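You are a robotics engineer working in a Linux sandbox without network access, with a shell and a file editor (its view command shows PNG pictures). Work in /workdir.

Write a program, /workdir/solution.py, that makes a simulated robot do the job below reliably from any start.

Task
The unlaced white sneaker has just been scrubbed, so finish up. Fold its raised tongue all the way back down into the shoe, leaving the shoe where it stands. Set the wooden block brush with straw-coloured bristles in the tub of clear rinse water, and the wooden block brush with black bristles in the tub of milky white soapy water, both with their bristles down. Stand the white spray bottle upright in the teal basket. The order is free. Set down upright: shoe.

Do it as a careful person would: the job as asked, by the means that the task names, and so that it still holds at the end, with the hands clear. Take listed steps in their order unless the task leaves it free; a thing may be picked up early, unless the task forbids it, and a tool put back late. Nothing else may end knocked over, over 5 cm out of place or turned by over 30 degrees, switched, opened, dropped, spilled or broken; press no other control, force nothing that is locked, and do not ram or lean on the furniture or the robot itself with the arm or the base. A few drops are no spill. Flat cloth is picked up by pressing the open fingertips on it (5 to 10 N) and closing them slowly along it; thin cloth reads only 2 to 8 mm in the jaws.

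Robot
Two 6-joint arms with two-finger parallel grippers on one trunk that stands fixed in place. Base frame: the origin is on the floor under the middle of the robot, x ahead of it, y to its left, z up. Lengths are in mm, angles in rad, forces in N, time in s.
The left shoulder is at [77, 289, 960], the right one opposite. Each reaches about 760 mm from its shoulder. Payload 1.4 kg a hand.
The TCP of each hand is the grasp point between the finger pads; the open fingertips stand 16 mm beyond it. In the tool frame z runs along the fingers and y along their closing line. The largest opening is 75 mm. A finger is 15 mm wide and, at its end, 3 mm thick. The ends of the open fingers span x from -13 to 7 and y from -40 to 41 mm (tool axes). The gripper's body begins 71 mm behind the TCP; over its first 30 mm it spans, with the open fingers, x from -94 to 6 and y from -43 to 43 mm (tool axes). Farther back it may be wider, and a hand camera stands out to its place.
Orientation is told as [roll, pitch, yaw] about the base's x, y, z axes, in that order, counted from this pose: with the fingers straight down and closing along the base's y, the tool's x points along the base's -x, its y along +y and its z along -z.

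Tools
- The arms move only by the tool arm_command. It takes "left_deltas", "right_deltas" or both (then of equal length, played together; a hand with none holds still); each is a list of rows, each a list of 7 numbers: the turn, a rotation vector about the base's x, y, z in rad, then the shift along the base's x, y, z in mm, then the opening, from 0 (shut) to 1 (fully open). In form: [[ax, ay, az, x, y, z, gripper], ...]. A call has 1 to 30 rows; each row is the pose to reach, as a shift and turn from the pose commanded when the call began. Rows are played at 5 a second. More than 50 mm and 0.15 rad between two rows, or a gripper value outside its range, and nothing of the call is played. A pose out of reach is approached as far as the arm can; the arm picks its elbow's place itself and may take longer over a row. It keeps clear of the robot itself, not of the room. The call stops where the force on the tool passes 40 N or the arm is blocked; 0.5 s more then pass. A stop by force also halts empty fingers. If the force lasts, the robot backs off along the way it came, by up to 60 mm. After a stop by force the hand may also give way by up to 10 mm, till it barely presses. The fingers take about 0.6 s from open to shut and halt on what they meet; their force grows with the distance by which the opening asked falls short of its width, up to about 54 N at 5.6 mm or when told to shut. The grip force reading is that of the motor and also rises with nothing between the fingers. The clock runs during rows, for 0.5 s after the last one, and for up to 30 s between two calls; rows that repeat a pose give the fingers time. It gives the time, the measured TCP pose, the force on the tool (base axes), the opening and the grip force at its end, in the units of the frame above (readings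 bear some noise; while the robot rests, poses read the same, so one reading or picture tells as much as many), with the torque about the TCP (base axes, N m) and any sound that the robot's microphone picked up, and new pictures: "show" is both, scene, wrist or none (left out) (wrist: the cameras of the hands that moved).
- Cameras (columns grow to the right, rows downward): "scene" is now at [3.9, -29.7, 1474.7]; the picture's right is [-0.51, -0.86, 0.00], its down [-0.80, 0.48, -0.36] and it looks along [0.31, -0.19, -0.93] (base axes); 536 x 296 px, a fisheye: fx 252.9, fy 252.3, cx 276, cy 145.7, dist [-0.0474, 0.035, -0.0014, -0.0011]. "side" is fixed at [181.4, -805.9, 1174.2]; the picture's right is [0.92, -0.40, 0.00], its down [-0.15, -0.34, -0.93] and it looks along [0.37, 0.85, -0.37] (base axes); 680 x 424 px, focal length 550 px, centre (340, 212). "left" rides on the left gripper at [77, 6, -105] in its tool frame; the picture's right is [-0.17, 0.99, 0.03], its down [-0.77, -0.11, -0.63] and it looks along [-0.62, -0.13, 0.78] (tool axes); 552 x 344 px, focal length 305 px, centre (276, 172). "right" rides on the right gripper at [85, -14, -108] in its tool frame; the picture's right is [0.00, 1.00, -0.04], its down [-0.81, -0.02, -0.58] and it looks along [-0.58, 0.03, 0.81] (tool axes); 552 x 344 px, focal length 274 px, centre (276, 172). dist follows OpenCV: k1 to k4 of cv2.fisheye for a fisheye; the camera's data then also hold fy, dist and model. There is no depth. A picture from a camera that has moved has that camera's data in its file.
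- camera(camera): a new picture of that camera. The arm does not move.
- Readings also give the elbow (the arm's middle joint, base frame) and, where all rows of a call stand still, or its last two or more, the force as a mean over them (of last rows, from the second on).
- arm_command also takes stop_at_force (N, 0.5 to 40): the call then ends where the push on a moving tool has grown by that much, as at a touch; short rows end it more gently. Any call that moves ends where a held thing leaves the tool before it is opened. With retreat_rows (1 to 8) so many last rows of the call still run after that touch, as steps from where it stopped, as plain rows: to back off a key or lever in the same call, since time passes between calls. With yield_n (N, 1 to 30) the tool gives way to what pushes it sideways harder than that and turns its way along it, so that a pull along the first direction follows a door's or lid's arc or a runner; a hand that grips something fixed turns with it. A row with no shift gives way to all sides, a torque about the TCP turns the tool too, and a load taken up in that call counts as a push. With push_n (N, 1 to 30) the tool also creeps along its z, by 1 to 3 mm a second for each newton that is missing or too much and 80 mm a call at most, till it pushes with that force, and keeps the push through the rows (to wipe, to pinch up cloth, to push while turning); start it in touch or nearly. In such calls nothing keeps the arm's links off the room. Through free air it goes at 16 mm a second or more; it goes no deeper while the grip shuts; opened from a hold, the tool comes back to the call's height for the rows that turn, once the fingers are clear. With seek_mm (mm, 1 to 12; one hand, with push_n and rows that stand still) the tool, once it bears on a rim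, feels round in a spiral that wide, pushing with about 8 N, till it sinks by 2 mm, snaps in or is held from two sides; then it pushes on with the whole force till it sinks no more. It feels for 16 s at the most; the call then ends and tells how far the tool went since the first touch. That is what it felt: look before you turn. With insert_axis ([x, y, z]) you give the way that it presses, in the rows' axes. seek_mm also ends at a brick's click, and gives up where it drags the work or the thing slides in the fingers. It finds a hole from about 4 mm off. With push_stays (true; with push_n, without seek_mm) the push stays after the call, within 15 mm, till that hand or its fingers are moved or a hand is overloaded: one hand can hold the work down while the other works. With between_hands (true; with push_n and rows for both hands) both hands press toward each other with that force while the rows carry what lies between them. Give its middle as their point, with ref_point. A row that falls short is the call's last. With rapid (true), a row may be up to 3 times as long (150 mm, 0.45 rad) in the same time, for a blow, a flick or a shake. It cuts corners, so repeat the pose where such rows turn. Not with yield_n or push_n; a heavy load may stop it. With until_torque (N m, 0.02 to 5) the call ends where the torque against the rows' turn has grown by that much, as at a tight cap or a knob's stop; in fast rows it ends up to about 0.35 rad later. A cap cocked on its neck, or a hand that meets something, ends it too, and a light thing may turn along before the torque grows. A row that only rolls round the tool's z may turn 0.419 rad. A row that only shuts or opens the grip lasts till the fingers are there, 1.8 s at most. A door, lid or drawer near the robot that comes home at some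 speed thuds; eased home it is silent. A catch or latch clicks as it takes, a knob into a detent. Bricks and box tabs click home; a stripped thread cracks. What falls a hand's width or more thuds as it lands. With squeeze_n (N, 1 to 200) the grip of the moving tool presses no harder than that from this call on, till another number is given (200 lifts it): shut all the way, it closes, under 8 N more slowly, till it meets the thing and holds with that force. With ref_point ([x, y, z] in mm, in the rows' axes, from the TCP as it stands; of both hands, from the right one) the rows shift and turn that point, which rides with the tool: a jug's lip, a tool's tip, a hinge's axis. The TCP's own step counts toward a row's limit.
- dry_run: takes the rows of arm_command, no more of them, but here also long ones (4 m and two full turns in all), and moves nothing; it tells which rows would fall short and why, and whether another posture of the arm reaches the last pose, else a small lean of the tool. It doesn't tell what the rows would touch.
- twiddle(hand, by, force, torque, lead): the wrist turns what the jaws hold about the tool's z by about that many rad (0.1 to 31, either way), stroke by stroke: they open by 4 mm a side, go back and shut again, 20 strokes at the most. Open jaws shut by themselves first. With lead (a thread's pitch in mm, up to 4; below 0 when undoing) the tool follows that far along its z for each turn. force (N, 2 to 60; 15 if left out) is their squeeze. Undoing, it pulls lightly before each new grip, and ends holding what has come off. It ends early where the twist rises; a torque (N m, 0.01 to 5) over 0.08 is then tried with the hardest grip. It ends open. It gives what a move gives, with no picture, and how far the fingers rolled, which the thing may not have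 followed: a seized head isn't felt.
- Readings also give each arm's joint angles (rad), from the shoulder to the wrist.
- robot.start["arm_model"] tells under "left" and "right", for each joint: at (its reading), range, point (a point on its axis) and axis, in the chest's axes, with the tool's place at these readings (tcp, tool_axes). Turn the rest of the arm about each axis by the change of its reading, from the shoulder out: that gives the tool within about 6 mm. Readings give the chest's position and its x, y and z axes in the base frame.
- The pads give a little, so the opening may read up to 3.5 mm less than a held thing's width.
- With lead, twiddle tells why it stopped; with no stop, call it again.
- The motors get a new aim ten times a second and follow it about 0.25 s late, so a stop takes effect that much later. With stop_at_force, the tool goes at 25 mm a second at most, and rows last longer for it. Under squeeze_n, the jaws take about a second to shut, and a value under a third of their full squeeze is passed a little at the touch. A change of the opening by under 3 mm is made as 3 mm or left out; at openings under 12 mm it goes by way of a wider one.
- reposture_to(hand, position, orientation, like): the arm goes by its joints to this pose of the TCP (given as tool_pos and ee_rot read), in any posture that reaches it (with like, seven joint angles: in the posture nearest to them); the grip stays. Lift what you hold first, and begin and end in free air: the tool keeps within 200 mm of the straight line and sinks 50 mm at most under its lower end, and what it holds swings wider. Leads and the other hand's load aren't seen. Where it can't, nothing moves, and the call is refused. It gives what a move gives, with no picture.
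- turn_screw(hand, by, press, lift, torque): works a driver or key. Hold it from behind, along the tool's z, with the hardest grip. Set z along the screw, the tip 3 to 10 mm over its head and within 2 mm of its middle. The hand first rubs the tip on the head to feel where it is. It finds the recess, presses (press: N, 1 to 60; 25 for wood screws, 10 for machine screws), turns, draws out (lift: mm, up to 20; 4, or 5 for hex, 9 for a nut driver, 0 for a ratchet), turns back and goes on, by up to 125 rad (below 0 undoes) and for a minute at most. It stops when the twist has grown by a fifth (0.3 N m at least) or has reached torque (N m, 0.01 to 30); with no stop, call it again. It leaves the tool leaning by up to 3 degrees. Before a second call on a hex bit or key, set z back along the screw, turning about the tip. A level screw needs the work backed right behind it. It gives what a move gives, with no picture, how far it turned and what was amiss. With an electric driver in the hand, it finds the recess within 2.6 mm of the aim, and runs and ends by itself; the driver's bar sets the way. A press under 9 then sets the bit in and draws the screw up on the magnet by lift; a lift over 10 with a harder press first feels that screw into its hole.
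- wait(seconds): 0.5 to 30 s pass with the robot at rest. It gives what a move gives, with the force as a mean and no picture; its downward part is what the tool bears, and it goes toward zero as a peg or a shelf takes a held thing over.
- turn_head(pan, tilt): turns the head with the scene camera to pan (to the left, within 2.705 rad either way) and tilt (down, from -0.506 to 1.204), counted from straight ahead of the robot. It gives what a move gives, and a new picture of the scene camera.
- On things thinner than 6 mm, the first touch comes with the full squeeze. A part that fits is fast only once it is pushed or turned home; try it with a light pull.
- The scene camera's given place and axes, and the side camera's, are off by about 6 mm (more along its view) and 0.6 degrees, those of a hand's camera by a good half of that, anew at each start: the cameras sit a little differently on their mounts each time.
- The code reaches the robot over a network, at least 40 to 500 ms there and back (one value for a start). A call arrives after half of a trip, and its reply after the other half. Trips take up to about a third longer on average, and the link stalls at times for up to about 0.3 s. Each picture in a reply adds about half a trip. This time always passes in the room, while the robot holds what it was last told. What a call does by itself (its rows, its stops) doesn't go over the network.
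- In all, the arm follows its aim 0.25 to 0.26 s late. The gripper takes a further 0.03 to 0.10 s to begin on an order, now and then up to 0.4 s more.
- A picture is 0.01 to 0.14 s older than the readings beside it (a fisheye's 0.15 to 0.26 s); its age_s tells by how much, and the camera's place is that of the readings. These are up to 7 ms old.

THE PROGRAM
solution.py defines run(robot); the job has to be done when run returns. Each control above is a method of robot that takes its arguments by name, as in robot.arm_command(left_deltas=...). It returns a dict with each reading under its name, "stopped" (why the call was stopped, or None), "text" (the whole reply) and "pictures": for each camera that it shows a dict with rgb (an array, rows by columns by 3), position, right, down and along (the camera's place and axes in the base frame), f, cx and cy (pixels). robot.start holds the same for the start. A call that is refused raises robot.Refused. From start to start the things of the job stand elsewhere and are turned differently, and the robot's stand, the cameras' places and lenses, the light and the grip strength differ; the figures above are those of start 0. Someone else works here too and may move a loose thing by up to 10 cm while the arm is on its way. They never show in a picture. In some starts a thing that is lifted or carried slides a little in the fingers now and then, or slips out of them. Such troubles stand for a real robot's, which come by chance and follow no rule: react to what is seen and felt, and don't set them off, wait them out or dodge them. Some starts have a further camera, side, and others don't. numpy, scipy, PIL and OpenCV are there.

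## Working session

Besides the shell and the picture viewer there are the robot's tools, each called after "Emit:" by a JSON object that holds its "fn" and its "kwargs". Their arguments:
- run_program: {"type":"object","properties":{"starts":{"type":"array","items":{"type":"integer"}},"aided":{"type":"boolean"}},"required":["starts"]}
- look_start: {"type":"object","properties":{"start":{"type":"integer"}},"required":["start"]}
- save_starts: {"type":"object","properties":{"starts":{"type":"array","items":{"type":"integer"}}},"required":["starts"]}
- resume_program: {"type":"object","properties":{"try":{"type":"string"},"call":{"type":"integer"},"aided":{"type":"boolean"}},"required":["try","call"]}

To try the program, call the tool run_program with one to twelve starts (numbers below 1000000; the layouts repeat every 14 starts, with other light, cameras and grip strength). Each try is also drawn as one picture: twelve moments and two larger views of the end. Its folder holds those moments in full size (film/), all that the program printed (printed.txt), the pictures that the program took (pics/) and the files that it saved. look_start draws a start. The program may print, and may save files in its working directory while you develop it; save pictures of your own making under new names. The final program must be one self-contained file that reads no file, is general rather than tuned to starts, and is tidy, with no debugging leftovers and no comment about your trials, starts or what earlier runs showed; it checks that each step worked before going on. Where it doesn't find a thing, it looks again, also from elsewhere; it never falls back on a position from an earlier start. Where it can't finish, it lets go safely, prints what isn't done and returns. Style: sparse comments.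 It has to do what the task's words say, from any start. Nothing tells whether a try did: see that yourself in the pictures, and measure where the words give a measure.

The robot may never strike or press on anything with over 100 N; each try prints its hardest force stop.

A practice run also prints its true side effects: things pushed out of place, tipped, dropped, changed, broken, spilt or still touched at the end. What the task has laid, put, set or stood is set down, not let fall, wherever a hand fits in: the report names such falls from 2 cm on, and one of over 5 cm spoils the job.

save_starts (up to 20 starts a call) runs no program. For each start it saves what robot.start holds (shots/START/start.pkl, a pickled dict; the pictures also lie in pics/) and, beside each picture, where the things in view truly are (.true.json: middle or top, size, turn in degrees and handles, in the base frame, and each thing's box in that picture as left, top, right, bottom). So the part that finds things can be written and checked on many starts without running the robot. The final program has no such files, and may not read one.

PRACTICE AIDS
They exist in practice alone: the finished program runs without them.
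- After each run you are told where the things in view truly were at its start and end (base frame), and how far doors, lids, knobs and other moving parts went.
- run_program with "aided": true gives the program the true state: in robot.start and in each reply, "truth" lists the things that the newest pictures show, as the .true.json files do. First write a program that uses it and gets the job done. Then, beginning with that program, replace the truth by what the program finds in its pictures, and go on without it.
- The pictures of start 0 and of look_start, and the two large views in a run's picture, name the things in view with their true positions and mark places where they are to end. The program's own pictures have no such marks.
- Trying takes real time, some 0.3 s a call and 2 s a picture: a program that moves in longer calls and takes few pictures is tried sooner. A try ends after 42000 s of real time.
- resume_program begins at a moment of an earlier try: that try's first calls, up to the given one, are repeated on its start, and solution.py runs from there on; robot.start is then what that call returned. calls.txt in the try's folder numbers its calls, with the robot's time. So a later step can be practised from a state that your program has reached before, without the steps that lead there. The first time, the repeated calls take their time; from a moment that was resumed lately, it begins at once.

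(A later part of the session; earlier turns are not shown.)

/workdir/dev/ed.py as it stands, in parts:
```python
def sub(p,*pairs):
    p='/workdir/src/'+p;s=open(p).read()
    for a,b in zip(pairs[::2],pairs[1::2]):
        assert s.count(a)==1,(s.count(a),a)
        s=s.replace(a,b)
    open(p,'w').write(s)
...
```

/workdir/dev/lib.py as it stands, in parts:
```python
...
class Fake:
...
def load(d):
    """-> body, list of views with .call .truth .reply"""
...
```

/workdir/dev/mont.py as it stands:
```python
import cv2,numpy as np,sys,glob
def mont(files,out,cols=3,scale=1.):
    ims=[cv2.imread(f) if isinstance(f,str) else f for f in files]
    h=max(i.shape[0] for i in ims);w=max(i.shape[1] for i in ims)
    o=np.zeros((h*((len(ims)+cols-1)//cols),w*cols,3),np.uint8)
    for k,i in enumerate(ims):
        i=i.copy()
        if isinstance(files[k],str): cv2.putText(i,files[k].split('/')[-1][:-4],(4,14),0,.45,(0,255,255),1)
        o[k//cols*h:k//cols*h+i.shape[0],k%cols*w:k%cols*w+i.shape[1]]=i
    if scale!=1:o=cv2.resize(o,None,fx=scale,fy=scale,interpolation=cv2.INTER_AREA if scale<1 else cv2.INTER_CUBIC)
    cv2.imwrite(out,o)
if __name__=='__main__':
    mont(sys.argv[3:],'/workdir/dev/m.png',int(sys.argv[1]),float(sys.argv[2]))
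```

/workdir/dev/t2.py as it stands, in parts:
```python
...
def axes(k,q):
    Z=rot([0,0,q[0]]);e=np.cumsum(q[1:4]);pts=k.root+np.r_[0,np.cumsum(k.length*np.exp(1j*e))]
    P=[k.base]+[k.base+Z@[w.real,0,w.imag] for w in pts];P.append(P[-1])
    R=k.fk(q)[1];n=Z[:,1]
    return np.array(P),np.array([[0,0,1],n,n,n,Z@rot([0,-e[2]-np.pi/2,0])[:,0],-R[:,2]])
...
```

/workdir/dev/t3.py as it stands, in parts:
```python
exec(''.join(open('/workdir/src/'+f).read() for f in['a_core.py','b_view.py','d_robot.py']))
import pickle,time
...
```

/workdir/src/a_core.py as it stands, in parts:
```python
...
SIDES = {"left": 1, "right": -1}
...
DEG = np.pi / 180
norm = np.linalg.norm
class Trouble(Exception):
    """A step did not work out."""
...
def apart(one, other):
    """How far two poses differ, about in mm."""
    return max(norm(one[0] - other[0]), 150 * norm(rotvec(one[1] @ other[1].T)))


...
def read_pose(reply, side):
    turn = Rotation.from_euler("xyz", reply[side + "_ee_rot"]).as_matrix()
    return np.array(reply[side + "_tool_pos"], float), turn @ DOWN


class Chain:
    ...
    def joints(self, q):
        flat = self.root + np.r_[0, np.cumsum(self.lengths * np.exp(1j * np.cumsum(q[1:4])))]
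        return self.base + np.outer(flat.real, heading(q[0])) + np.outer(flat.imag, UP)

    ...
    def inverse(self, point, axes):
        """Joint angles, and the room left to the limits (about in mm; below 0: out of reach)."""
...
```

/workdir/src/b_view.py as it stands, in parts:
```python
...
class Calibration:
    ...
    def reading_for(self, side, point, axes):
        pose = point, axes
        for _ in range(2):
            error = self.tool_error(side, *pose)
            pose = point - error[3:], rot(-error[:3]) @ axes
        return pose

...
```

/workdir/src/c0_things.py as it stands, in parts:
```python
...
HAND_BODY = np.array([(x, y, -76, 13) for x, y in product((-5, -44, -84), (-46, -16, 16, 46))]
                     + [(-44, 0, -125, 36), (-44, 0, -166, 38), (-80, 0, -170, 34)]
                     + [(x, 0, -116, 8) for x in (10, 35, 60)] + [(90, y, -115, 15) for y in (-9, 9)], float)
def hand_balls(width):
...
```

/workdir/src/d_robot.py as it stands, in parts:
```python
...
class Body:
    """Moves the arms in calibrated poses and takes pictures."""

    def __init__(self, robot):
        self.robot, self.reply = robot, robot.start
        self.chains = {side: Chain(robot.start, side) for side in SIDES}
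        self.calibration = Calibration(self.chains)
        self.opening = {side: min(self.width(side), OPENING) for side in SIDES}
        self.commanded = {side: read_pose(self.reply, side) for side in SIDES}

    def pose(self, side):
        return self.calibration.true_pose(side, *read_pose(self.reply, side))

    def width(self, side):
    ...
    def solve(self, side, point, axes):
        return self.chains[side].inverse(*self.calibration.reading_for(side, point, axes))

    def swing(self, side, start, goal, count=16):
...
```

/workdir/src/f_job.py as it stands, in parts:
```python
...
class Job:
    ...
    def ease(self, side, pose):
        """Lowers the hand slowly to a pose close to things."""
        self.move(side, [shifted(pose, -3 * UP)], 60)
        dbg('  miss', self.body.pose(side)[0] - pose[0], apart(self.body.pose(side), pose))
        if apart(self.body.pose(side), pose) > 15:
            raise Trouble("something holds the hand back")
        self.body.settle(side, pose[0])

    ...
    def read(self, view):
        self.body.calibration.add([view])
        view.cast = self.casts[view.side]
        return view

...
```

```bash
cd /workdir && cat dev/h11.py dev/build.sh dev/harness.py dev/sabotage.py dev/s.sh; ls runs; tail -40 solution.py
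```

```text
exec(open('/workdir/dev/lib.py').read())
import re
from collections import Counter
D=pickle.load(open('runs/014_start3/dry.pkl','rb'))
for k,c in Counter(re.sub(r'[-\d.]+|left|right','',d[4])[:150] for d in D).most_common(6): print(c,k)
im=np.full((520,1500,3),255,np.uint8)
for side,p,a,J,t in D:
    col=(0,0,255) if 'body' in t else (0,160,0) if 'short' not in t or 'no row' in t else (255,0,0)
    w=J[-1]*[1,SIDES[side],1]
    for k,(lo,hi) in enumerate(((0,850),(850,950),(950,2000))):
        if lo<w[2]<=hi: cv2.circle(im,(int(k*500+100+w[1]*.6),int(480-w[0]*1.4)),3,col,-1)
for x in range(0,301,50): cv2.line(im,(0,int(480-x*1.4)),(1500,int(480-x*1.4)),(200,200,200));cv2.putText(im,str(x),(0,int(480-x*1.4)),0,.4,(0,0,0))
for k in range(3):
    for y in(0,289): cv2.line(im,(int(k*500+100+y*.6),0),(int(k*500+100+y*.6),520),(200,200,200))
cv2.imwrite('dev/m.png',im)
cd /workdir; cat $(ls src/*.py) dev/harness.py > solution.py
if [ -n "$1" ]; then case "$1" in *VICTIMS*) cat dev/sabotage.py >> solution.py;; esac; echo "$1" >> solution.py; fi
python3 -m py_compile solution.py

# ---- development harness
import pickle, time, traceback, zlib
np.set_printoptions(precision=1,suppress=True,linewidth=220)
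_LOG=[];PROBE=False
def dbg(*a):
    open('dbg.txt','a').write(' '.join(('%.2f'%x if isinstance(x,(float,np.floating)) else str(x)) for x in a)+'\n')
class Recorder:
    def __init__(s,robot):
        s._r=robot;s.start=robot.start;s.Refused=robot.Refused;_LOG.append(('start',{},robot.start));s.truth={}
        s._t(robot.start)
    def _t(s,r):
        for t in r.get('truth') or []: s.truth[t['name']]=t
    def __getattr__(s,name):
        f=getattr(s._r,name)
        def call(**kw):
            r=f(**kw);_LOG.append((name,kw,r));s._t(r)
            if name=='arm_command':
                for h in('left','right'):
                    if h+'_deltas' in kw:
                        extra=[l[:200] for l in r['text'].split('\n') if not l.startswith(('left_','right_','chest','head','clock')) and 'joints allow' not in l]
                        dbg('   #%d'%(len(_LOG)-1),h[0],len(kw[h+'_deltas']),'d',np.array(kw[h+'_deltas'][-1][3:6]),'at',np.array(r[h+'_tool_pos']),'F',np.array(r[h+'_ft_force']),'w',r[h+'_gripper_width'],r[h+'_grip_force'],*extra)
            else: dbg('   #%d'%(len(_LOG)-1),name,*kw.values())
            return r
        return call
NAMES=(('shoe', 'shoe', 'unlaced white sneaker'), ('straw brush', 'brush', 'pale shoe brush'), ('black brush', 'brush', 'black bristle brush'),
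  ('rinse tub', 'tub', 'rinse water box'), ('soapy tub', 'tub', 'soapy water box'), ('bottle', 'bottle', 'shoe cleaner bottle'), ('basket', 'basket', 'teal basket'))
def true_thing(T,name):
    kind,key=[(k,q) for n,k,q in NAMES if n==name][0];t=T[key];size=np.array(t['size']);yaw=t['yaw']*DEG
    if 'tub' in name: size=size[[1,0,2]];yaw+=np.pi/2
    if name=='shoe': yaw+=np.pi
    if name=='bottle': size[2]*=1.204
    return Thing(name,np.r_[t['centre'][:2],t['foot_top_z'][0]],rot([0,0,yaw]),size)
def diff(a,t):
    per={'shoe':2*np.pi,'bottle':1e-6}.get(a.kind,np.pi)
    return np.r_[a.foot[:2]-t.foot[:2],a.top[2]-t.top[2],wrap(a.yaw-t.yaw,per)/DEG,a.size-t.size]
def tell(job,what):
    T=job.body.robot.truth
    for n,t in job.scene.things.items():
        if what in('survey',n):
            try: e=diff(t,true_thing(T,n))
            except KeyError: e=''
            dbg('AT',n,t.score,t.middle,t.yaw/DEG,'roll %.0f'%(np.arctan2(t.axes[2,1],t.axes[2,2])/DEG),'table %.1f'%job.scene.table,e)
    c=job.body.calibration
    pickle.dump((c.state,[v.error for v in c.views],{n:vars(t) for n,t in job.scene.things.items()}),open('state_%s.pkl'%('survey' if what=='survey' else 'end'),'wb'))
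_run=run
def run(robot):
    t=time.process_time()
    try: _run(Recorder(robot))
    except Exception:
        dbg("CRASH",traceback.format_exc()[-600:])
    finally:
        dbg('cpu',time.process_time()-t)
        pickle.dump(_LOG,open('log.pkl','wb'))
# ---- practice only: lets things fall, to exercise the recovery
_set_down=Job.set_down;_done=set()
def _sab(self,box):
    g=self.grip;n=g.thing.name;side=g.side
    if n in _done or n not in VICTIMS: return _set_down(self,box)
    _done.add(n);rng=np.random.default_rng(int(abs(sum(self.body.robot.start['left_tool_pos']))*1000)+len(_done)+SEED)
    p=self.body.pose(side)
    if n=='bottle' or rng.random()<CARRY:
        over=self.plan.within_reach(side,shifted(self.plan.best_place(g,box)[1],(box.size[2]+26)*UP))
        way=self.plan.route(side,over,np.vstack([hand_balls(0),g.balls()]));f=rng.uniform(*SHARE)
        self.move(side,way[:max(int(len(way)*f),1)],110);dbg('SABOTAGE',n,f,g.carried(self.body.pose(side)).foot)
        if n=='bottle':
            p=self.body.pose(side);self.move(side,[(p[0],p[1]@rot([0,rng.choice([-1,1])*LEAN*DEG,0]))],110)
    else:
        a=rng.uniform(45,65)*DEG;ax=g.thing.axes[:,0]
        c=[(p[0]+rng.uniform(70,100)*UP,rot(ax*s*a)@p[1]) for s in(1,-1)]
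        q=max(c,key=lambda q:min(self.plan.reach(side,[q]),self.scene.gaps([q],hand_balls(75))[0]))
        self.move(side,[(q[0],p[1]),q],110);dbg('SABOTAGE',n,a/DEG)
    self.body.jaws(side,g.width+15);self.body.jaws(side,0)
    raise Trouble('sabotage')
Job.set_down=_sab
for d in "$@"; do echo "== $d"; cat $d/printed.txt; grep -v "^   #\|^AT\|^  fits\|^  shows\|^  load\|^  rest\|^  tongue\|^  miss" $d/dbg.txt | cut -c1-150; done
003_start0
003_start9
004_start0
004_start1
004_start5
004_start9
005_start1
006_start0
006_start2
006_start3
006_start4
006_start5
006_start6
007_start10
007_start11
007_start12
007_start13
007_start7
007_start8
007_start9
008_start0
008_start11
008_start12
008_start6
009_start1
010_start4
010_start9
011_start0
011_start2
011_start3
012_start0
012_start2
012_start3
013_start0
013_start2
013_start3
014_start3
NAMES=(('shoe', 'shoe', 'unlaced white sneaker'), ('straw brush', 'brush', 'pale shoe brush'), ('black brush', 'brush', 'black bristle brush'),
  ('rinse tub', 'tub', 'rinse water box'), ('soapy tub', 'tub', 'soapy water box'), ('bottle', 'bottle', 'shoe cleaner bottle'), ('basket', 'basket', 'teal basket'))
def true_thing(T,name):
    kind,key=[(k,q) for n,k,q in NAMES if n==name][0];t=T[key];size=np.array(t['size']);yaw=t['yaw']*DEG
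    if 'tub' in name: size=size[[1,0,2]];yaw+=np.pi/2
    if name=='shoe': yaw+=np.pi
    if name=='bottle': size[2]*=1.204
    return Thing(name,np.r_[t['centre'][:2],t['foot_top_z'][0]],rot([0,0,yaw]),size)
def diff(a,t):
    per={'shoe':2*np.pi,'bottle':1e-6}.get(a.kind,np.pi)
    return np.r_[a.foot[:2]-t.foot[:2],a.top[2]-t.top[2],wrap(a.yaw-t.yaw,per)/DEG,a.size-t.size]
def tell(job,what):
    T=job.body.robot.truth
    for n,t in job.scene.things.items():
        if what in('survey',n):
            try: e=diff(t,true_thing(T,n))
            except KeyError: e=''
            dbg('AT',n,t.score,t.middle,t.yaw/DEG,'roll %.0f'%(np.arctan2(t.axes[2,1],t.axes[2,2])/DEG),'table %.1f'%job.scene.table,e)
    c=job.body.calibration
    pickle.dump((c.state,[v.error for v in c.views],{n:vars(t) for n,t in job.scene.things.items()}),open('state_%s.pkl'%('survey' if what=='survey' else 'end'),'wb'))
_run=run
def run(robot):
    t=time.process_time()
    try: _run(Recorder(robot))
    except Exception:
        dbg("CRASH",traceback.format_exc()[-600:])
    finally:
        dbg('cpu',time.process_time()-t)
        pickle.dump(_LOG,open('log.pkl','wb'))
def run(robot):
    b=Body(robot);rng=np.random.default_rng(0);out=[]
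    while len(out)<700:
        side=['left','right'][len(out)%2]
        p=np.array([rng.uniform(220,420),SIDES[side]*rng.uniform(-150,450),rng.uniform(700,1000)]);a=aim(rng.uniform(-3.14,3.14),rng.uniform(-.2,1),rng.uniform(-1.3,1.3))
        q,room=b.chains[side].inverse(p,a)
        if room<5 or b.chains[side].joints(q)[-1][0]>300: continue
        p0,a0=b.commanded[side]
        r=robot.dry_run(**{side+'_deltas':[[*map(float,np.r_[rotvec(a@a0.T),p-p0,1])]]})
        out.append((side,p,a,b.chains[side].joints(q),r['text']))
    pickle.dump(out,open('dry.pkl','wb'))
```

```bash
cd /workdir && export OMP_NUM_THREADS=1 && cat dev/lib.py | head -40; python3 dev/h11.py; python3 - <<'E'
import pickle
D=pickle.load(open('/workdir/runs/014_start3/dry.pkl','rb'))
for d in D[:8]: print(d[0],d[1].round(),d[4])
E
```

```text
import glob,pickle,time,sys,os
for _f in sorted(glob.glob('/workdir/src/*.py')): exec(compile(open(_f).read(),_f,'exec'))
np.set_printoptions(precision=1,suppress=True,linewidth=220)
def dbg(*a): pass
sys.path.insert(0,'/workdir/dev')
from mont import mont
NAMES=(('shoe', 'shoe', 'unlaced white sneaker'), ('straw brush', 'brush', 'pale shoe brush'), ('black brush', 'brush', 'black bristle brush'),
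  ('rinse tub', 'tub', 'rinse water box'), ('soapy tub', 'tub', 'soapy water box'), ('bottle', 'bottle', 'shoe cleaner bottle'), ('basket', 'basket', 'teal basket'))
class Fake:
    def __init__(s,start): s.start=start
    def camera(s,**k): return s.r
    turn_head=camera
def load(d):
    """-> body, list of views with .call .truth .reply"""
    L=pickle.load(open(d+'/log.pkl','rb'))
    f=Fake(L[0][2]);b=Body(f);T={}
    for n,kw,r in L[::-1]:
        for t in r.get('truth') or []: T[t['name']]=t
    V=[]
    for i,(n,kw,r) in enumerate(L):
        T=dict(T)
        for t in r.get('truth') or []: T[t['name']]=t
        f.r=r
        if n=='camera' and kw['camera'] in SIDES: v=b.hand_view(kw['camera']);v.w=b.width(v.side);v.rgb=r['pictures'][v.side]['rgb'];v.grip=b.reply[v.side+'_grip_force']
        else:
            if n!='camera': b.reply=r
            continue
        v.call,v.truth=i,T;V.append(v)
    return b,V,L
def table_of(T): return T['unlaced white sneaker']['foot_top_z'][0]
def cached(d,which=1):
    b,V,L=load(d);st,E=pickle.load(open(d+'/cal.pkl','rb'))[which]
    b.calibration.state=st;V=V[:len(E)]
    for v,e in zip(V,E): v.correct(e)
    return b,V
def coloured(d,which=1,n=10):
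    b,V=cached(d,which)
    cast={h:colour_cast([v for v in V[:n] if v.side==h]) for h in SIDES}
    for v in V: v.cast=cast[v.side]
    return b,V
560 every row is in reach
110  hand would fall short: row  (row : the arm would meet the robot's body; short by  mm and  rad; no clear posture reaches the last pose from here; it d
14  hand would fall short: row  (row : the arm would meet the robot's body; short by  mm and  rad; no clear posture reaches the last pose from here)
10  hand would fall short: row  (row : the arm would meet the robot's body; short by  mm and  rad; another posture of the arm reaches the last pose)
3  hand would fall short: row  (row : joint  at its end ( is at the shoulder); short by  mm and  rad; no clear posture reaches the last pose from here; 
3  hand would fall short: row  (row : joint  at its end ( is at the shoulder); short by  mm and  rad; another posture of the arm reaches the last pose)
left [280. 104. 708.] every row is in reach
right [358. -83. 741.] every row is in reach
left [250. 434. 967.] every row is in reach
right [ 382. -186.  787.] every row is in reach
left [412.  72. 866.] every row is in reach
right [ 318. -436.  933.] every row is in reach
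left [257. 428. 940.] every row is in reach
right [359. -47. 753.] every row is in reach
```

```bash
cd /workdir && export OMP_NUM_THREADS=1 && cat > dev/h12.py <<'E'
exec(open('/workdir/dev/lib.py').read())
import re
D=pickle.load(open('runs/014_start3/dry.pkl','rb'))
L=pickle.load(open('runs/014_start3/log.pkl','rb'))
b=Body(Fake(L[0][2]))
print(b.chains['left'].base,b.chains['left'].root,b.chains['left'].lengths,b.chains['left'].offset, b.chains['left'].low,b.chains['left'].high)
y=np.array(['body' in d[4] for d in D])
short=np.array([float((re.search(r'short by ([\d.]+) mm',d[4]) or [0,0])[1]) for d in D])
Q=np.array([b.chains[d[0]].inverse(d[1],d[2])[0] for d in D])
def auc(f):
    o=np.argsort(f);c=np.cumsum(y[o]);err=(np.arange(1,len(y)+1)-c)+(y.sum()-c)
    k=err.argmin();return err[k],f[o][k]
F={}
for i in range(6): F['q%d'%i]=Q[:,i];F['-q%d'%i]=-Q[:,i];F['-|q%d|'%i]=-abs(Q[:,i])
for nm,tp in dict(tcp=(0,0,0),cam=(90,0,-115),back=(-90,0,-160),mid=(-44,0,-120),wr=b.chains['left'].offset).items():
    P=np.array([(d[1]+d[2]@np.array(tp))*[1,SIDES[d[0]],1] for d in D])
    F[nm+' x']=P[:,0];F[nm+' r']=norm(P[:,:2],axis=1);F[nm+' base']=norm(P-[77,289,960],axis=1);F[nm+' basexy']=norm(P[:,:2]-[77,289],axis=1);F[nm+' z']=P[:,2]
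for j in range(1,4):
    P=np.array([d[3][j]*[1,SIDES[d[0]],1] for d in D]);nm='j%d'%j
    F[nm+' x']=P[:,0];F[nm+' r']=norm(P[:,:2],axis=1);F[nm+' base']=norm(P-[77,289,960],axis=1);F[nm+' basexy']=norm(P[:,:2]-[77,289],axis=1);F[nm+' z']=P[:,2]
print(y.sum())
for k in sorted(F,key=lambda k:auc(F[k])[0])[:10]: print(k,auc(F[k]))
print(np.percentile(short[y],[10,25,50,75,90]))
for d,q in list(zip(D,Q))[:200]:
    if 'body' in d[4]: print(d[0],d[1].round(),d[3][-1].round(),(q/DEG).round(),d[4][70:260])
E
python3 dev/h12.py
```

```text
Traceback (most recent call last):
  File "/workdir/dev/h12.py", line 4, in <module>
    L=pickle.load(open('runs/014_start3/log.pkl','rb'))
                  ~~~~^^^^^^^^^^^^^^^^^^^^^^^^^^^^^^^^
FileNotFoundError: [Errno 2] No such file or directory: 'runs/014_start3/log.pkl'
```

```bash
cd /workdir && export OMP_NUM_THREADS=1 && sed -i 's#runs/014_start3/log.pkl#runs/013_start3/log.pkl#' dev/h12.py && python3 dev/h12.py
```

```text
[ 60.1 300.  960. ] (20.00049999999999+0j) [264.  252.2  74. ] [ -44.     0.  -166.2] [-2.  -0.5 -2.8 -1.8 -1.4 -2.1] [2.  3.1 0.2 1.3 1.4 2.1]
134
cam x (np.int64(124), np.float64(120.2416867206681))
cam basexy (np.int64(124), np.float64(50.47887108635644))
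mid r (np.int64(124), np.float64(184.4699721735792))
wr r (np.int64(125), np.float64(155.39930378390324))
j3 r (np.int64(125), np.float64(155.3993037839032))
j1 r (np.int64(126), np.float64(159.4308483282341))
-q4 (np.int64(127), np.float64(-1.1320560365500987))
back r (np.int64(127), np.float64(167.35057028046336))
-|q0| (np.int64(128), np.float64(-1.2362402398104284))
tcp x (np.int64(128), np.float64(232.5276296346911))
[ 8.3 17.2 35.5 59.5 98.9]
right [ 237. -199.  921.] [ 118. -278. 1016.] [  21.  174. -158.  -50.   25.   87.] t's body; short by 7.0 mm and 0.087 rad; no clear posture reaches the last pose from here; it does with the tool turned by [-0.14, -0.035, -0.209] rad about the base axes)
right [ 275. -413.  708.] [ 175. -401.  847.] [ -41.   42. -157.   59.    5.  -75.] t's body; short by 20.0 mm and 0.175 rad; no clear posture reaches the last pose from here; it does with the tool turned by [0.122, 0.227, -0.017] rad about the base axes)
right [283. -76. 848.] [217.  49. 946.] [ 66.  43. -75. -94. -55. -74.] t's body; short by 8.0 mm and 0.035 rad; no clear posture reaches the last pose from here; it does with the tool turned by [0.035, 0.175, -0.192] rad about the base axes)
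left [296.  -4. 788.] [206.  62. 920.] [ -58.   65. -134.   31.   20.   23.] 's body; short by 41.0 mm and 0.122 rad; no clear posture reaches the last pose from here; it does with the tool turned by [-0.14, 0.052, -0.209] rad about the base axes)
right [ 245. -220.  781.] [ 207. -327.  911.] [ -10.   83. -157.    8.   32.  -38.] t's body; short by 13.0 mm and 0.07 rad; no clear posture reaches the last pose from here; it does with the tool turned by [-0.192, 0.175, 0.0] rad about the base axes)
left [236.  80. 749.] [209. -56. 852.] [-67.  29. -74. -81.  37.  41.] 's body; short by 58.0 mm and 0.209 rad; no clear posture reaches the last pose from here; it does with the tool turned by [-0.14, 0.384, 0.332] rad about the base axes)
left [284. 140. 732.] [285. 282. 829.] [  -4.   45. -138.   31.  -48.   38.] 's body; short by 13.0 mm and 0.052 rad; no clear posture reaches the last pose from here; it does with the tool turned by [-0.244, -0.087, 0.017] rad about the base axes)
left [230. -16. 725.] [243. -90. 880.] [-65.  31. -66. -73.  -7. -62.] 's body; short by 35.0 mm and 0.192 rad; no clear posture reaches the last pose from here; it does with the tool turned by [-0.401, 0.297, 0.175] rad about the base axes)
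right [221. -95. 830.] [136.  16. 930.] [ 76.  52. -96. -79. -53. -64.] t's body; short by 17.0 mm and 0.07 rad; no clear posture reaches the last pose from here; it does with the tool turned by [-0.035, 0.157, -0.209] rad about the base axes)
right [ 285. -206.  761.] [ 289. -302.  904.] [  -1.   70. -137.   -8.   30.  -20.] t's body; short by 8.0 mm and 0.017 rad; no clear posture reaches the last pose from here; it does with the tool turned by [-0.244, 0.087, -0.017] rad about the base axes)
right [ 254. -356.  835.] [ 179. -375.  988.] [ -32.  118. -152.  -27.   30.   47.] t's body; short by 7.0 mm and 0.035 rad; no clear posture reaches the last pose from here; it does with the tool turned by [-0.192, 0.122, -0.14] rad about the base axes)
right [ 286. -357.  788.] [ 213. -230.  879.] [  24.   62. -156.   37.  -52.   31.] t's body; short by 22.0 mm and 0.175 rad; no clear posture reaches the last pose from here; it does with the tool turned by [0.087, 0.209, -0.14] rad about the base axes)
left [270.  27. 825.] [162.  75. 950.] [ -66.   79. -141.   24.   26.   -8.] 's body; short by 36.0 mm and 0.157 rad; no clear posture reaches the last pose from here; it does with the tool turned by [-0.035, 0.175, -0.192] rad about the base axes)
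right [ 232. -185.  706.] [292. -46. 787.] [ 48.  17. -75. -90. -31. -81.] t's body; short by 38.0 mm and 0.157 rad; another posture of the arm reaches the last pose)
left [ 318. -132.  822.] [ 223. -191.  951.] [-72.  20. -26. -86.  53.  57.] 's body; short by 30.0 mm and 0.07 rad; no clear posture reaches the last pose from here; it does with the tool turned by [-0.105, 0.227, -0.035] rad about the base axes)
right [ 224. -445.  789.] [ 213. -351.  933.] [ -19.   91. -156.    6.  -26.   19.] t's body; short by 34.0 mm and 0.105 rad; no clear posture reaches the last pose from here; it does with the tool turned by [0.052, 0.209, -0.14] rad about the base axes)
left [223. 430. 704.] [196. 526. 844.] [  59.   47. -118.  -35.  -37.  -48.] 's body; short by 110.0 mm and 0.279 rad; another posture of the arm reaches the last pose)
left [239.  35. 759.] [213.  92. 920.] [ -54.   71. -132.   -3.   10.   71.] 's body; short by 73.0 mm and 0.14 rad; no clear posture reaches the last pose from here; it does with the tool turned by [-0.14, 0.471, -0.192] rad about the base axes)
right [ 276. -318.  787.] [ 247. -461.  879.] [ -41.   57. -123.  -41.   55.   21.] t's body; short by 23.0 mm and 0.157 rad; no clear posture reaches the last pose from here; it does with the tool turned by [-0.122, 0.175, 0.157] rad about the base axes)
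right [ 229. -119.  804.] [ 223. -122.  976.] [  48.   85. -129.  -31.    7.   30.] t's body; short by 4.0 mm and 0.017 rad; no clear posture reaches the last pose from here; it does with the tool turned by [-0.262, 0.052, 0.0] rad about the base axes)
left [222. 266. 959.] [  86.  220. 1053.] [ -72.  147. -143.  -67.   61.    4.] 's body; short by 49.0 mm and 0.349 rad; no clear posture reaches the last pose from here; it does with the tool turned by [-0.07, 0.209, -0.14] rad about the base axes)
left [ 232. -125.  726.] [208. -30. 867.] [ -66.   46. -111.   18.  -18.  -53.] 's body; short by 78.0 mm and 0.367 rad; no clear posture reaches the last pose from here; it does with the tool turned by [-0.087, 0.367, -0.367] rad about the base axes)
right [ 226. -381.  786.] [ 283. -251.  883.] [  12.   58. -125.  -45.  -50.  -25.] t's body; short by 10.0 mm and 0.052 rad; no clear posture reaches the last pose from here; it does with the tool turned by [0.0, 0.157, -0.209] rad about the base axes)
right [257. -38. 822.] [128. -76. 930.] [  73.   75. -143.   23.  -29.   57.] t's body; short by 43.0 mm and 0.297 rad; no clear posture reaches the last pose from here)
left [299.  85. 809.] [234. 108. 966.] [ -48.   82. -132.   -9.   22.   46.] 's body; short by 24.0 mm and 0.07 rad; no clear posture reaches the last pose from here; it does with the tool turned by [-0.157, 0.157, -0.14] rad about the base axes)
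left [253. 327. 752.] [276. 210. 876.] [ -23.   58. -128.  -31.   40.   13.] 's body; short by 22.0 mm and 0.087 rad; no clear posture reaches the last pose from here; it does with the tool turned by [-0.14, 0.175, 0.122] rad about the base axes)
right [ 242. -290.  836.] [ 224. -408.  960.] [ -33.   83. -132.  -57.   53.   71.] t's body; short by 23.0 mm and 0.157 rad; no clear posture reaches the last pose from here; it does with the tool turned by [-0.244, 0.087, -0.017] rad about the base axes)
left [255. 167. 752.] [236. 196. 921.] [ -31.   79. -145.    1.   -9.  -15.] 's body; short by 11.0 mm and 0.052 rad; no clear posture reaches the last pose from here; it does with the tool turned by [-0.157, 0.175, -0.122] rad about the base axes)
left [221. 327. 776.] [253. 488. 827.] [ 44.  30. -99. -88. -48. -84.] 's body; short by 60.0 mm and 0.384 rad; another posture of the arm reaches the last pose)
left [263. 131. 823.] [156.  88. 950.] [ -66.   82. -134.  -22.   54.   45.] 's body; short by 53.0 mm and 0.227 rad; no clear posture reaches the last pose from here; it does with the tool turned by [-0.209, 0.454, -0.14] rad about the base axes)
right [239.  76. 709.] [175.  32. 863.] [  71.   47. -112.   12.  -22.  -25.] t's body; short by 163.0 mm and 0.367 rad; no clear posture reaches the last pose from here; it does with the tool turned by [0.0, 0.227, 0.122] rad about the base axes)
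right [283.  35. 706.] [195. -67. 813.] [  60.   33. -131.   62.  -23.  -74.] t's body; short by 114.0 mm and 0.314 rad; no clear posture reaches the last pose from here; it does with the tool turned by [-0.105, 0.227, 0.052] rad about the base axes)
left [285. 252. 737.] [221. 168. 872.] [ -39.   62. -142.    7.   45.   21.] 's body; short by 47.0 mm and 0.209 rad; no clear posture reaches the last pose from here; it does with the tool turned by [0.209, -0.087, 0.122] rad about the base axes)
right [ 302. -432.  775.] [ 209. -469.  915.] [ -49.   74. -142.   10.   33.   -5.] t's body; short by 25.0 mm and 0.14 rad; no clear posture reaches the last pose from here; it does with the tool turned by [-0.14, 0.175, -0.122] rad about the base axes)
left [285. 349. 748.] [278. 509. 812.] [ 44.  30. -94. -73. -57. -57.] 's body; short by 18.0 mm and 0.122 rad; another posture of the arm reaches the last pose)
left [236. 241. 826.] [ 96. 164. 891.] [ -75.   74. -155.   -4.   66.   -7.] 's body; short by 17.0 mm and 0.157 rad; no clear posture reaches the last pose from here)
right [ 248. -288.  737.] [ 215. -448.  789.] [ -44.   28. -114.  -57.   68.   76.] t's body; short by 73.0 mm and 0.471 rad; another posture of the arm reaches the last pose)
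right [256. -30. 727.] [140. -42. 854.] [  73.   50. -132.   30.  -36.   13.] t's body; short by 72.0 mm and 0.314 rad; no clear posture reaches the last pose from here; it does with the tool turned by [-0.227, 0.471, -0.035] rad about the base axes)
right [327.   6. 800.] [181. -70. 852.] [  62.   41. -137.   71.  -47. -102.] t's body; short by 23.0 mm and 0.122 rad; no clear posture reaches the last pose from here; it does with the tool turned by [-0.07, 0.244, -0.035] rad about the base axes)
left [283. 413. 763.] [189. 447. 903.] [  49.   72. -149.   19.  -31.   13.] 's body; short by 44.0 mm and 0.244 rad; no clear posture reaches the last pose from here; it does with the tool turned by [-0.052, 0.524, -0.052] rad about the base axes)
right [230.  28. 755.] [204. -20. 919.] [  63.   62. -118.  -10.  -14.  -68.] t's body; short by 101.0 mm and 0.122 rad; no clear posture reaches the last pose from here; it does with the tool turned by [-0.314, 0.419, -0.017] rad about the base axes)
right [256. -61. 760.] [132. -50. 879.] [  74.   59. -134.   19.  -48.   -2.] t's body; short by 105.0 mm and 0.471 rad; no clear posture reaches the last pose from here; it does with the tool turned by [0.14, 0.419, 0.297] rad about the base axes)
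right [ 224. -152.  824.] [  82. -141.  921.] [  82.   86. -155.    7.  -50.   32.] t's body; short by 41.0 mm and 0.332 rad; no clear posture reaches the last pose from here)
```

```bash
cd /workdir && export OMP_NUM_THREADS=1 && cat > dev/h13.py <<'E'
exec(open('/workdir/dev/lib.py').read())
import re
D=pickle.load(open('runs/014_start3/dry.pkl','rb'))
y=np.array(['body' in d[4] for d in D])
short=np.array([float((re.search(r'short by ([\d.]+) mm',d[4]) or [0,0])[1]) for d in D])
def auc(f):
    o=np.argsort(f);c=np.cumsum(y[o]);err=(np.arange(1,len(y)+1)-c)+(y.sum()-c)
    k=err.argmin();return err[k],f[o][k]
for nm,B in (('all',hand_balls(75)),('body',HAND_BODY),('nocam',HAND_BODY[:15]),('nocam+f',np.vstack([HAND_BODY[:15],hand_balls(75)[20:]]))):
    C=np.array([d[1]+B[:,:3]@d[2].T for d in D])
    res=[]
    for X,Y,Z in product(range(120,260,10),(300,350,400,450,500,600),range(840,980,10)):
        e=np.stack([C[...,0]-X,abs(C[...,1])-Y,C[...,2]-Z],-1)
        f=(norm(np.maximum(e,0),axis=-1)+np.minimum(e.max(-1),0)-B[:,3]).min(1)
        res.append((*auc(f),X,Y,Z))
    print(nm,*[np.array(r) for r in sorted(res)[:5]])
E
python3 dev/h13.py
```

```text
all [ 29.   -2.2 160.  450.  850. ] [ 30.  -82.2 240.  500.  930. ] [ 30.  -72.2 230.  500.  920. ] [ 30.  -62.2 220.  500.  910. ] [ 30.  -52.2 210.  500.  900. ]
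body [ 32.  -80.6 240.  500.  930. ] [ 32.  -72.5 230.  500.  920. ] [ 32.  -62.5 220.  500.  910. ] [ 32.  -30.6 190.  450.  880. ] [ 32.  -22.5 180.  450.  870. ]
nocam [ 79.  -39.7 230.  450.  910. ] [ 80.  -65.4 240.  500.  940. ] [ 80.  -65.2 240.  500.  930. ] [ 80.  -59.7 250.  500.  930. ] [ 80.  -59.7 250.  600.  930. ]
nocam+f [ 82.   -2.7 180.  500.  850. ] [ 82.   -2.7 180.  600.  850. ] [ 83.  -34.6 210.  450.  880. ] [ 83.  -24.8 200.  600.  870. ] [ 83.  -14.8 190.  600.  860. ]
```

```bash
cd /workdir && export OMP_NUM_THREADS=1 && cat > dev/h13.py <<'E'
exec(open('/workdir/dev/lib.py').read())
import re
from scipy.optimize import minimize
D=pickle.load(open('runs/014_start3/dry.pkl','rb'))
y=np.array(['body' in d[4] for d in D])
short=np.array([float((re.search(r'short by ([\d.]+) mm',d[4]) or [0,0])[1]) for d in D])
P=np.array([d[1] for d in D]);A=np.array([d[2] for d in D])
def box(C,X,Y,Z):
    e=np.stack([C[...,0]-X,abs(C[...,1])-Y,C[...,2]-Z],-1)
    return norm(np.maximum(e,0),axis=-1)+np.minimum(e.max(-1),0)
B=hand_balls(75)
C=np.array([d[1]+B[:,:3]@d[2].T for d in D])
f=(box(C,160,460,850)-B[:,3]).min(1)
for lo in range(-30,80,10): m=(f>=lo)&(f<lo+10);print(lo,m.sum(),y[m].sum(),short[m&y].round())
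m=f>=80;print(m.sum(),y[m].sum())
for i in np.where(y&(f>10))[0]: print(P[i].round(),D[i][3][-1].round(),(P[i]+A[i]@[90,0,-115]).round(),f[i].round(),short[i])
E
python3 dev/h13.py
```

```text
-30 29 27 [ 22.  38.  34. 110.  23.  78.  43.  22.  23.  17.  29.  89.  56.  51.  73.  28.  53.  37.  31.  48.  76.  56.  67.  57.  86.  29.  42.]
-20 32 28 [ 8. 41. 35. 17. 10. 24. 11. 23. 44. 66. 54. 23. 28. 25. 48. 21. 16. 20. 24. 51. 16. 61. 38. 33.  8.  9. 21. 57.]
-10 37 26 [13. 13.  8.  7. 36. 30. 25. 18. 13.  6. 13.  3.  3. 10. 18.  9. 39. 22. 37. 10. 42.  6. 22. 20.  4. 31.]
0 27 6 [ 4.  5. 17.  7.  9.  7.]
10 37 1 [25.]
20 32 0 []
30 43 2 [16. 12.]
40 39 3 [ 7. 17. 30.]
50 42 0 []
60 34 0 []
70 41 0 []
268 3
[ 237. -199.  921.] [ 118. -278. 1016.] [ 230. -341.  953.] 49.0 7.0
[222. 266. 959.] [  86.  220. 1053.] [ 92. 332. 963.] 83.0 49.0
[ 354. -141.  716.] [215. -71. 789.] [ 216. -190.  709.] 17.0 25.0
[ 251. -298.  880.] [ 175. -177.  976.] [ 109. -287.  912.] 37.0 16.0
[ 245. -370.  994.] [ 127. -463. 1077.] [ 103. -340. 1008.] 118.0 9.0
[372.   5. 754.] [244. -80. 831.] [232.  44. 759.] 46.0 17.0
[229. 229. 971.] [  83.  192. 1055.] [114. 317. 991.] 90.0 19.0
[353. 376. 724.] [246. 278. 818.] [347. 230. 729.] 30.0 12.0
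[ 228. -206.  865.] [ 192. -291. 1011.] [  96. -242.  916.] 46.0 30.0
```

```bash
cd /workdir && export OMP_NUM_THREADS=1 && cat > dev/h14.py <<'E'
exec(open('/workdir/dev/lib.py').read())
B=HAND_BODY
for d in sorted(glob.glob('runs/00[6789]*')+glob.glob('runs/01[0-3]*')):
    try: L=pickle.load(open(d+'/log.pkl','rb'))
    except Exception: continue
    o=[];bad=[]
    for i,(n,kw,r) in enumerate(L):
        if n=='arm_command':
            s='left' if 'left_deltas' in kw else 'right'
            p,a=read_pose(r,s)
            f=(norm(np.maximum((p+B[:,:3]@a.T)[:,::2]-[160,850],0),axis=1)-B[:,3]).min()
            o.append((round(f),i))
            if 'body' in r['text']: bad.append((round(f),i))
    print(d,sorted(o)[:4],bad)
E
python3 dev/h14.py
```

```text
runs/006_start0 [(88, 61), (136, 104), (142, 107), (142, 111)] []
runs/006_start2 [(106, 36), (106, 38), (112, 35), (121, 39)] []
runs/006_start3 [(35, 106), (35, 108), (38, 105), (54, 80)] []
runs/006_start4 [(76, 60), (117, 38), (119, 33), (127, 35)] []
runs/006_start5 [(19, 61), (51, 39), (54, 35), (56, 36)] []
runs/006_start6 [(122, 77), (140, 82), (141, 79), (142, 81)] []
runs/007_start10 [(11, 60), (38, 38), (43, 35), (43, 37)] []
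runs/007_start11 [(59, 37), (61, 35), (91, 38), (99, 60)] []
runs/007_start12 [(43, 61), (81, 33), (85, 39), (89, 35)] []
runs/007_start13 [(101, 35), (101, 37), (103, 60), (115, 38)] []
runs/007_start7 [(60, 37), (61, 35), (91, 38), (103, 60)] []
runs/007_start8 [(1, 82), (2, 78), (2, 79), (2, 80)] [(2, 79)]
runs/007_start9 [(77, 64), (77, 98), (79, 96), (80, 71)] []
runs/008_start0 [(157, 29), (167, 33), (168, 31), (170, 110)] []
runs/008_start11 [(58, 83), (58, 85), (109, 31), (109, 33)] []
runs/008_start12 [(84, 81), (89, 83), (90, 85), (114, 86)] []
runs/008_start6 [(116, 66), (121, 107), (121, 108), (169, 119)] []
runs/009_start1 [(105, 80), (112, 138), (119, 81), (126, 45)] []
runs/010_start4 [(85, 72), (98, 73), (113, 46), (115, 43)] []
runs/010_start9 [(60, 72), (69, 111), (69, 131), (70, 108)] []
runs/011_start0 [(62, 224), (69, 227), (71, 226), (77, 229)] []
runs/011_start2 [(71, 82), (72, 81), (73, 83), (74, 84)] []
runs/011_start3 [(31, 309), (34, 205), (35, 303), (35, 304)] []
runs/012_start0 [(42, 101), (53, 103), (55, 104), (59, 118)] []
runs/012_start2 [(82, 115), (84, 113), (95, 94), (96, 49)] []
runs/012_start3 [(33, 200), (34, 198), (39, 86), (39, 87)] []
runs/013_start0 [(16, 206), (16, 208), (33, 221), (40, 209)] [(16, 208), (33, 221), (58, 277), (58, 278)]
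runs/013_start2 [(69, 182), (70, 180), (78, 161), (79, 159)] []
runs/013_start3 [(-1, 181), (-1, 182), (-1, 434), (0, 156)] [(0, 157), (0, 158), (0, 159), (0, 160), (0, 161), (0, 162), (0, 163), (0, 164), (0, 165), (0, 166), (0, 167), (0, 168), (0, 169), (0, 170), (0, 171), (0, 172), (0, 173), (0, 174), (0, 175), (0, 176), (0, 177), (0, 178), (0, 179), (0, 180), (-1, 182), (0, 212), (0, 213), (0, 214), (0, 215), (0, 216), (0, 217), (0, 218), (0, 219), (0, 220), (0, 221), (0, 222), (0, 223), (0, 224), (0, 225), (0, 226), (0, 227), (0, 228), (0, 229), (0, 230), (0, 231), (0, 232), (0, 233), (0, 234), (0, 235), (0, 236), (0, 237), (0, 238), (0, 239), (0, 240), (0, 242), (0, 271), (0, 272), (0, 273), (0, 274), (0, 275), (0, 276), (0, 277), (0, 278), (0, 279), (0, 280), (0, 281), (0, 282), (0, 283), (0, 284), (0, 285), (0, 286), (0, 287), (0, 288), (0, 289), (0, 290), (0, 291), (0, 292), (0, 293), (0, 294), (0, 295), (0, 296), (0, 297), (0, 298), (0, 299), (1, 301), (4, 330), (4, 331), (4, 332), (4, 333), (4, 334), (4, 335), (4, 336), (4, 337), (4, 338), (4, 339), (4, 340), (5, 342), (5, 371), (5, 372), (5, 373), (5, 374), (5, 375), (5, 376), (5, 377), (5, 378), (5, 379), (5, 380), (5, 381), (5, 382), (5, 383), (5, 384), (5, 385), (5, 386), (3, 388), (3, 417), (3, 418), (3, 419), (3, 420), (3, 421), (3, 422), (3, 423), (3, 424), (3, 425), (3, 426), (3, 427), (3, 428), (3, 429), (3, 430), (3, 431), (3, 432), (-1, 434), (2, 485), (2, 486), (2, 487), (2, 488)]
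```

```bash
cd /workdir && export OMP_NUM_THREADS=1 && cat > dev/h15.py <<'E'
exec(open('/workdir/dev/lib.py').read())
L=pickle.load(open('runs/013_start0/log.pkl','rb'))
b=Body(Fake(L[0][2]))
for i in (206,208,209,219,220,221,222,274,275,276,277,278,279,280):
    n,kw,r=L[i]
    if n!='arm_command': continue
    s='left' if 'left_deltas' in kw else 'right'
    p,a=read_pose(r,s);q,room=b.chains[s].inverse(p,a)
    print(i,s,p,'cam',p+a@[90,0,-115],'wr',b.chains[s].joints(q)[-1],q/DEG,np.array(kw[s+'_deltas'][-1][3:6]),[l[:260] for l in r['text'].split('\n') if 'body' in l])
E
python3 dev/h15.py; grep -n "#27[0-9]" -A1 runs/013_start0/dbg.txt | cut -c1-200 | head -40
```

```text
206 left [369.7 -74.7 792.4] cam [260.   19.7 811.7] wr [ 213.7 -108.3  856.7] [-69.4  35.1 -90.3  14.4  59.5 -40.6] [-57.1 -51.9  54.7] []
208 left [369.5 -73.7 788.5] cam [259.8  20.7 807.9] wr [ 213.5 -107.4  852.8] [-69.3  34.5 -90.4  15.   59.5 -40.6] [  0.1  -0.2 -24. ] ["left hand out of reach, approached as far as the arm can: row 2 (row 2: the arm would meet the robot's body; short by 7.0 mm and 0.0 rad)"]
209 left [408.3 -91.4 785.3] cam [357.8  44.2 804.7] wr [253.9 -45.7 845.9] [ -60.7   34.2 -103.6   48.7   27.1  -68.8] [ 40.3 -20.2   4.3] []
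219 left [409.8 -94.3 736.4] cam [359.3  41.5 754.8] wr [255.3 -48.1 796.3] [-60.7  23.4 -97.9  54.2  27.1 -68.8] [ 0.  0. -4.] []
220 left [410.1 -94.8 737.7] cam [359.5  41.1 754.9] wr [255.1 -48.2 796.1] [-60.7  23.2 -97.9  54.9  27.2 -69.1] [0. 0. 0.] []
221 left [401.5 -86.8 738.1] cam [351.3  49.2 755.4] wr [246.6 -39.9 796.4] [ -61.2   24.  -101.    57.2   27.5  -69. ] [-34.1  22.5  60. ] ["left hand out of reach, approached as far as the arm can: row 2 (row 2: the arm would meet the robot's body; short by 3.0 mm and 0.0 rad)"]
222 left [265.9 523.5 995.6] cam [ 186.8  452.  1095.4] wr [ 287.   526.3 1166.3] [ 44.9  81.9 -77.8 -85.    2.7  -6.8] [-135.1  612.1  256. ] []
274 right [ 425.5 -114.1  721.9] cam [ 312.1 -197.9  759.9] wr [278.5 -63.  795.1] [  47.3   29.4 -116.7   52.   -44.4   57. ] [ 0.  0. -4.] []
275 right [ 425.9 -114.1  718.9] cam [ 312.4 -198.   756.5] wr [278.8 -63.1 791.8] [  47.3   28.6 -116.3   52.6  -44.4   57.1] [ 0.  0. -4.] []
276 right [ 426.4 -113.   719.9] cam [ 312.6 -196.9  756.4] wr [278.8 -62.1 791.9] [  47.4   28.5 -116.1   53.   -44.6   57.2] [0. 0. 0.] []
277 right [ 402.4 -115.9  735.2] cam [ 286.4 -197.   771. ] wr [255.7 -61.5 806.6] [  50.6   32.8 -121.1   51.2  -48.5   53.4] [-38.    2.6  61.6] ["right hand out of reach, approached as far as the arm can: row 4 (row 4: the arm would meet the robot's body; short by 8.0 mm and 0.0 rad)"]
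278 right [ 402.1 -116.2  734.9] cam [ 286.2 -197.3  771. ] wr [255.6 -61.8 806.5] [  50.6   32.9 -121.1   51.   -48.4   53.4] [180.5 -39.8 124.5] ["right hand out of reach, approached as far as the arm can: row 1 (row 1: the arm would meet the robot's body; short by 13.0 mm and 0.0 rad)"]
279 right [ 575.  -148.9  868.1] cam [ 502.3 -202.1  983. ] wr [ 527.5  -63.4 1009.5] [ 26.9  27.3 -27.2 -76.6 -24.   48.4] [180.8 -39.5 124.8] []
280 right [ 574.9 -148.8  868.5] cam [ 502.1 -202.   983.4] wr [ 527.5  -63.3 1009.9] [ 26.9  27.3 -27.1 -76.8 -24.   48.3] [0. 0. 0.] []
425:   #270 r 4 d [  0.   0. -10.] at [ 426.  -113.2  738.3] F [-0.9 -0.4  3.2] w 29.60 25.60
426-  miss [-0.3  1.  -2.5] 2.79
427:   #271 r 2 d [ 0.  0. -4.] at [ 425.7 -113.1  734.7] F [-2.  -2.   2.3] w 29.60 25.60
428:   #272 r 2 d [ 0.  0. -4.] at [ 425.5 -113.1  729.7] F [-0.4 -1.1  3.4] w 29.60 25.30
429:   #273 r 2 d [ 0.  0. -4.] at [ 426.  -113.2  725.9] F [-0.7  0.   3.4] w 29.60 25.50
430:   #274 r 2 d [ 0.  0. -4.] at [ 425.5 -114.1  721.9] F [-0.6 -0.9  3.2] w 29.60 25.50
431:   #275 r 2 d [ 0.  0. -4.] at [ 425.9 -114.1  718.9] F [-1.3 -0.1  2.4] w 29.60 25.50
432-  rest -6.88
433:   #276 r 3 d [0. 0. 0.] at [ 426.4 -113.   719.9] F [-0.8 -0.3  3.7] w 42.90 0.20
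434:   #277 r 9 d [-38.    2.6  61.6] at [ 402.4 -115.9  735.2] F [ 7.2 -1.  -8.7] w 42.90 0.00 right hand out of reach, approached as far as the arm can: row 4 (row 4: the arm would meet the robot's 
435:   #278 r 14 d [180.5 -39.8 124.5] at [ 402.1 -116.2  734.9] F [ 6.4  0.2 -6.8] w 42.90 0.10 right hand out of reach, approached as far as the arm can: row 1 (row 1: the arm would meet the robot's
436:   #279 r 14 d [180.8 -39.5 124.8] at [ 575.  -148.9  868.1] F [-1.6  0.2 -0.1] w 42.90 0.00 the right forearm leant on something, up to 14 N
437-   #280 r 3 d [0. 0. 0.] at [ 574.9 -148.8  868.5] F [-5.  -2.6  0.2] w 74.90 0.00
```

```bash
cd /workdir && export OMP_NUM_THREADS=1 && cat >> dev/h13.py <<'E'
J=np.array([d[3][2] for d in D])
g=box(J,160,460,850)
for i in np.argsort(g)[:400]:
    if f[i]>8 and g[i]<75: print(g[i].round(),J[i].round(),y[i],short[i])
E
python3 dev/h13.py | tail -n +22; cat >> dev/h15.py <<'E'
for i in (208,221,277):
    n,kw,r=L[i];s='left' if 'left_deltas' in kw else 'right'
    p,a=read_pose(r,s);q,room=b.chains[s].inverse(p,a);print(b.chains[s].joints(q)[2])
E
python3 dev/h15.py | tail -3
```

```text
24.0 [ 184. -116.  839.] True 25.0
42.0 [ 201. -131.  862.] True 17.0
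43.0 [196. 284. 872.] True 12.0
51.0 [ 211. -131.  831.] False 0.0
59.0 [208. -86. 884.] False 0.0
59.0 [213. 146. 877.] False 0.0
61.0 [221. 345. 836.] False 0.0
64.0 [223. 222. 859.] False 0.0
65.0 [210. -14. 891.] False 0.0
65.0 [216.  22. 884.] False 0.0
69.0 [ 198. -170.  907.] False 0.0
72.0 [232. 332. 834.] False 0.0
73.0 [ 216. -303.  897.] False 0.0
74.0 [217. 305. 896.] False 0.0
74.0 [ 234. -135.  844.] False 0.0
74.0 [ 178. -251.  922.] False 0.0
[193.8 -55.  901.1]
[213.1  21.1 821.4]
[ 218.3 -107.2  851.2]
```

```bash
cd /workdir && export OMP_NUM_THREADS=1 && cat dev/ed.py && python3 - <<'E'
exec(open('/workdir/dev/ed.py').read())
sub('d_robot.py','''        return self.chains[side].inverse(*self.calibration.reading_for(side, point, axes))
''','''        """Joint angles for a pose, and the room left to their limits and to the robot's stand."""
        chain, (point, axes) = self.chains[side], self.calibration.reading_for(side, point, axes)
        q, room = chain.inverse(point, axes)
        centres = np.vstack([point + HAND_BODY[:, :3] @ axes.T, chain.joints(q)[2]])
        gaps = norm(np.maximum(centres[:, ::2] - self.STAND_EDGE, 0), axis=1) - np.r_[HAND_BODY[:, 3], 54]
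        return q, min(room, gaps.min())
''','''    """Moves the arms in calibrated poses and takes pictures."""

''','''    """Moves the arms in calibrated poses and takes pictures."""

    STAND_EDGE = (162, 852)  # x and z of the top front edge of the robot's stand

''')
sub('f_job.py','''        if apart(self.body.pose(side), pose) > 15:
            raise Trouble("something holds the hand back")
''','''        miss = self.body.pose(side)[0] - pose[0]
        if miss[2] > 12 or norm(miss[:2]) > 16:
            raise Trouble("something holds the hand back")
''')
E
grep -h "^  miss" runs/01[0-3]*/dbg.txt | python3 -c "
import sys,re,numpy as np
M=np.array([[float(x) for x in re.findall(r'-?\d+\.\d*',l)] for l in sys.stdin])
print(len(M),np.sort(np.hypot(M[:,0],M[:,1]))[-12:].round(1),np.sort(M[:,2])[-12:],np.sort(M[:,2])[:8])"; cat dev/h7.py
```

```text
def sub(p,*pairs):
    p='/workdir/src/'+p;s=open(p).read()
    for a,b in zip(pairs[::2],pairs[1::2]):
        assert s.count(a)==1,(s.count(a),a)
        s=s.replace(a,b)
    open(p,'w').write(s)
def between(p,a,b,new):
    p='/workdir/src/'+p;s=open(p).read();i=s.index(a);j=s.index(b,i) if b else len(s)
    open(p,'w').write(s[:i]+new+s[j:])
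122 [ 6.1  6.3  6.4  6.4  6.5  6.6  6.6  6.8  7.   8.7  9.4 10.9] [ 4.7  5.1  5.3  5.8  5.8  6.1  6.3  6.4  7.1  7.3  9.  19. ] [-17.5 -17.2 -15.9 -15.8 -13.7 -13.4 -12.   -9.5]
# how often is there a grip for a thing lying anywhere?
exec(open('/workdir/dev/lib.py').read())
def scene(d):
    b,V=cached(d,0);S=Scene(b.calibration)
    for n,_,_ in NAMES: S.enter(S.grounded(true_thing(V[-1].truth,n)))
    S.things['shoe'].tongue=FOLDED
    return b,S,Planner(b,S)
def job(d):
    b,S,P=scene(d);rng=np.random.default_rng(len(d)+ord(d[-1]));out=[];n=sys.argv[1];t0=S.things[n];box=S.things[HOMES[n]]
    for roll in eval(sys.argv[2]):
        k=0
        while k<int(sys.argv[3]):
            p=t0.foot+(box.foot-t0.foot)*rng.uniform(0,.5)+np.r_[rng.normal(0,45,2),0];p[2]=S.table
            t=t0.rested(p,rng.uniform(0,7),roll*DEG)
            if p[0]<290 or S.gaps([(np.zeros(3),np.eye(3))],t.balls(),n)[0]<-2 or any(o.covers(t.middle) for o in S.others(t)): continue
            k+=1;S.things[n]=t;t1=time.time()
            u=t;r='none'
            for step in range(4):
                S.things[n]=u
                if (n=='bottle' or not u.fallen) and P.best_grip(u,box): r=str(step);break
                g=P.best_grip(u,None)
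                if not g: break
                g=g.squared();u=g.carried(P.best_place(g,None)[1]);u=S.grounded(u.rested(u.middle,u.yaw,np.round(np.arctan2(u.axes[2,1],u.axes[2,2])/(np.pi/2))*np.pi/2))
            out.append((roll,r,time.time()-t1,d[-2:],t.middle,wrap(t.yaw)/DEG,S.gaps([(np.zeros(3),np.eye(3))],t.balls(),n)[0],step))
    return out
from multiprocessing import Pool
from collections import Counter
R=sum(Pool(2).map(job,sorted(glob.glob('runs/00[567]*')),1),[]);print(sorted(Counter(r[:2] for r in R).items()),np.percentile([r[2] for r in R],[50,100]))
for r in [r for r in R if r[1]=='none'][:14]: print(r[0],r[3],r[4],round(r[5]),round(r[6]),r[7])
```

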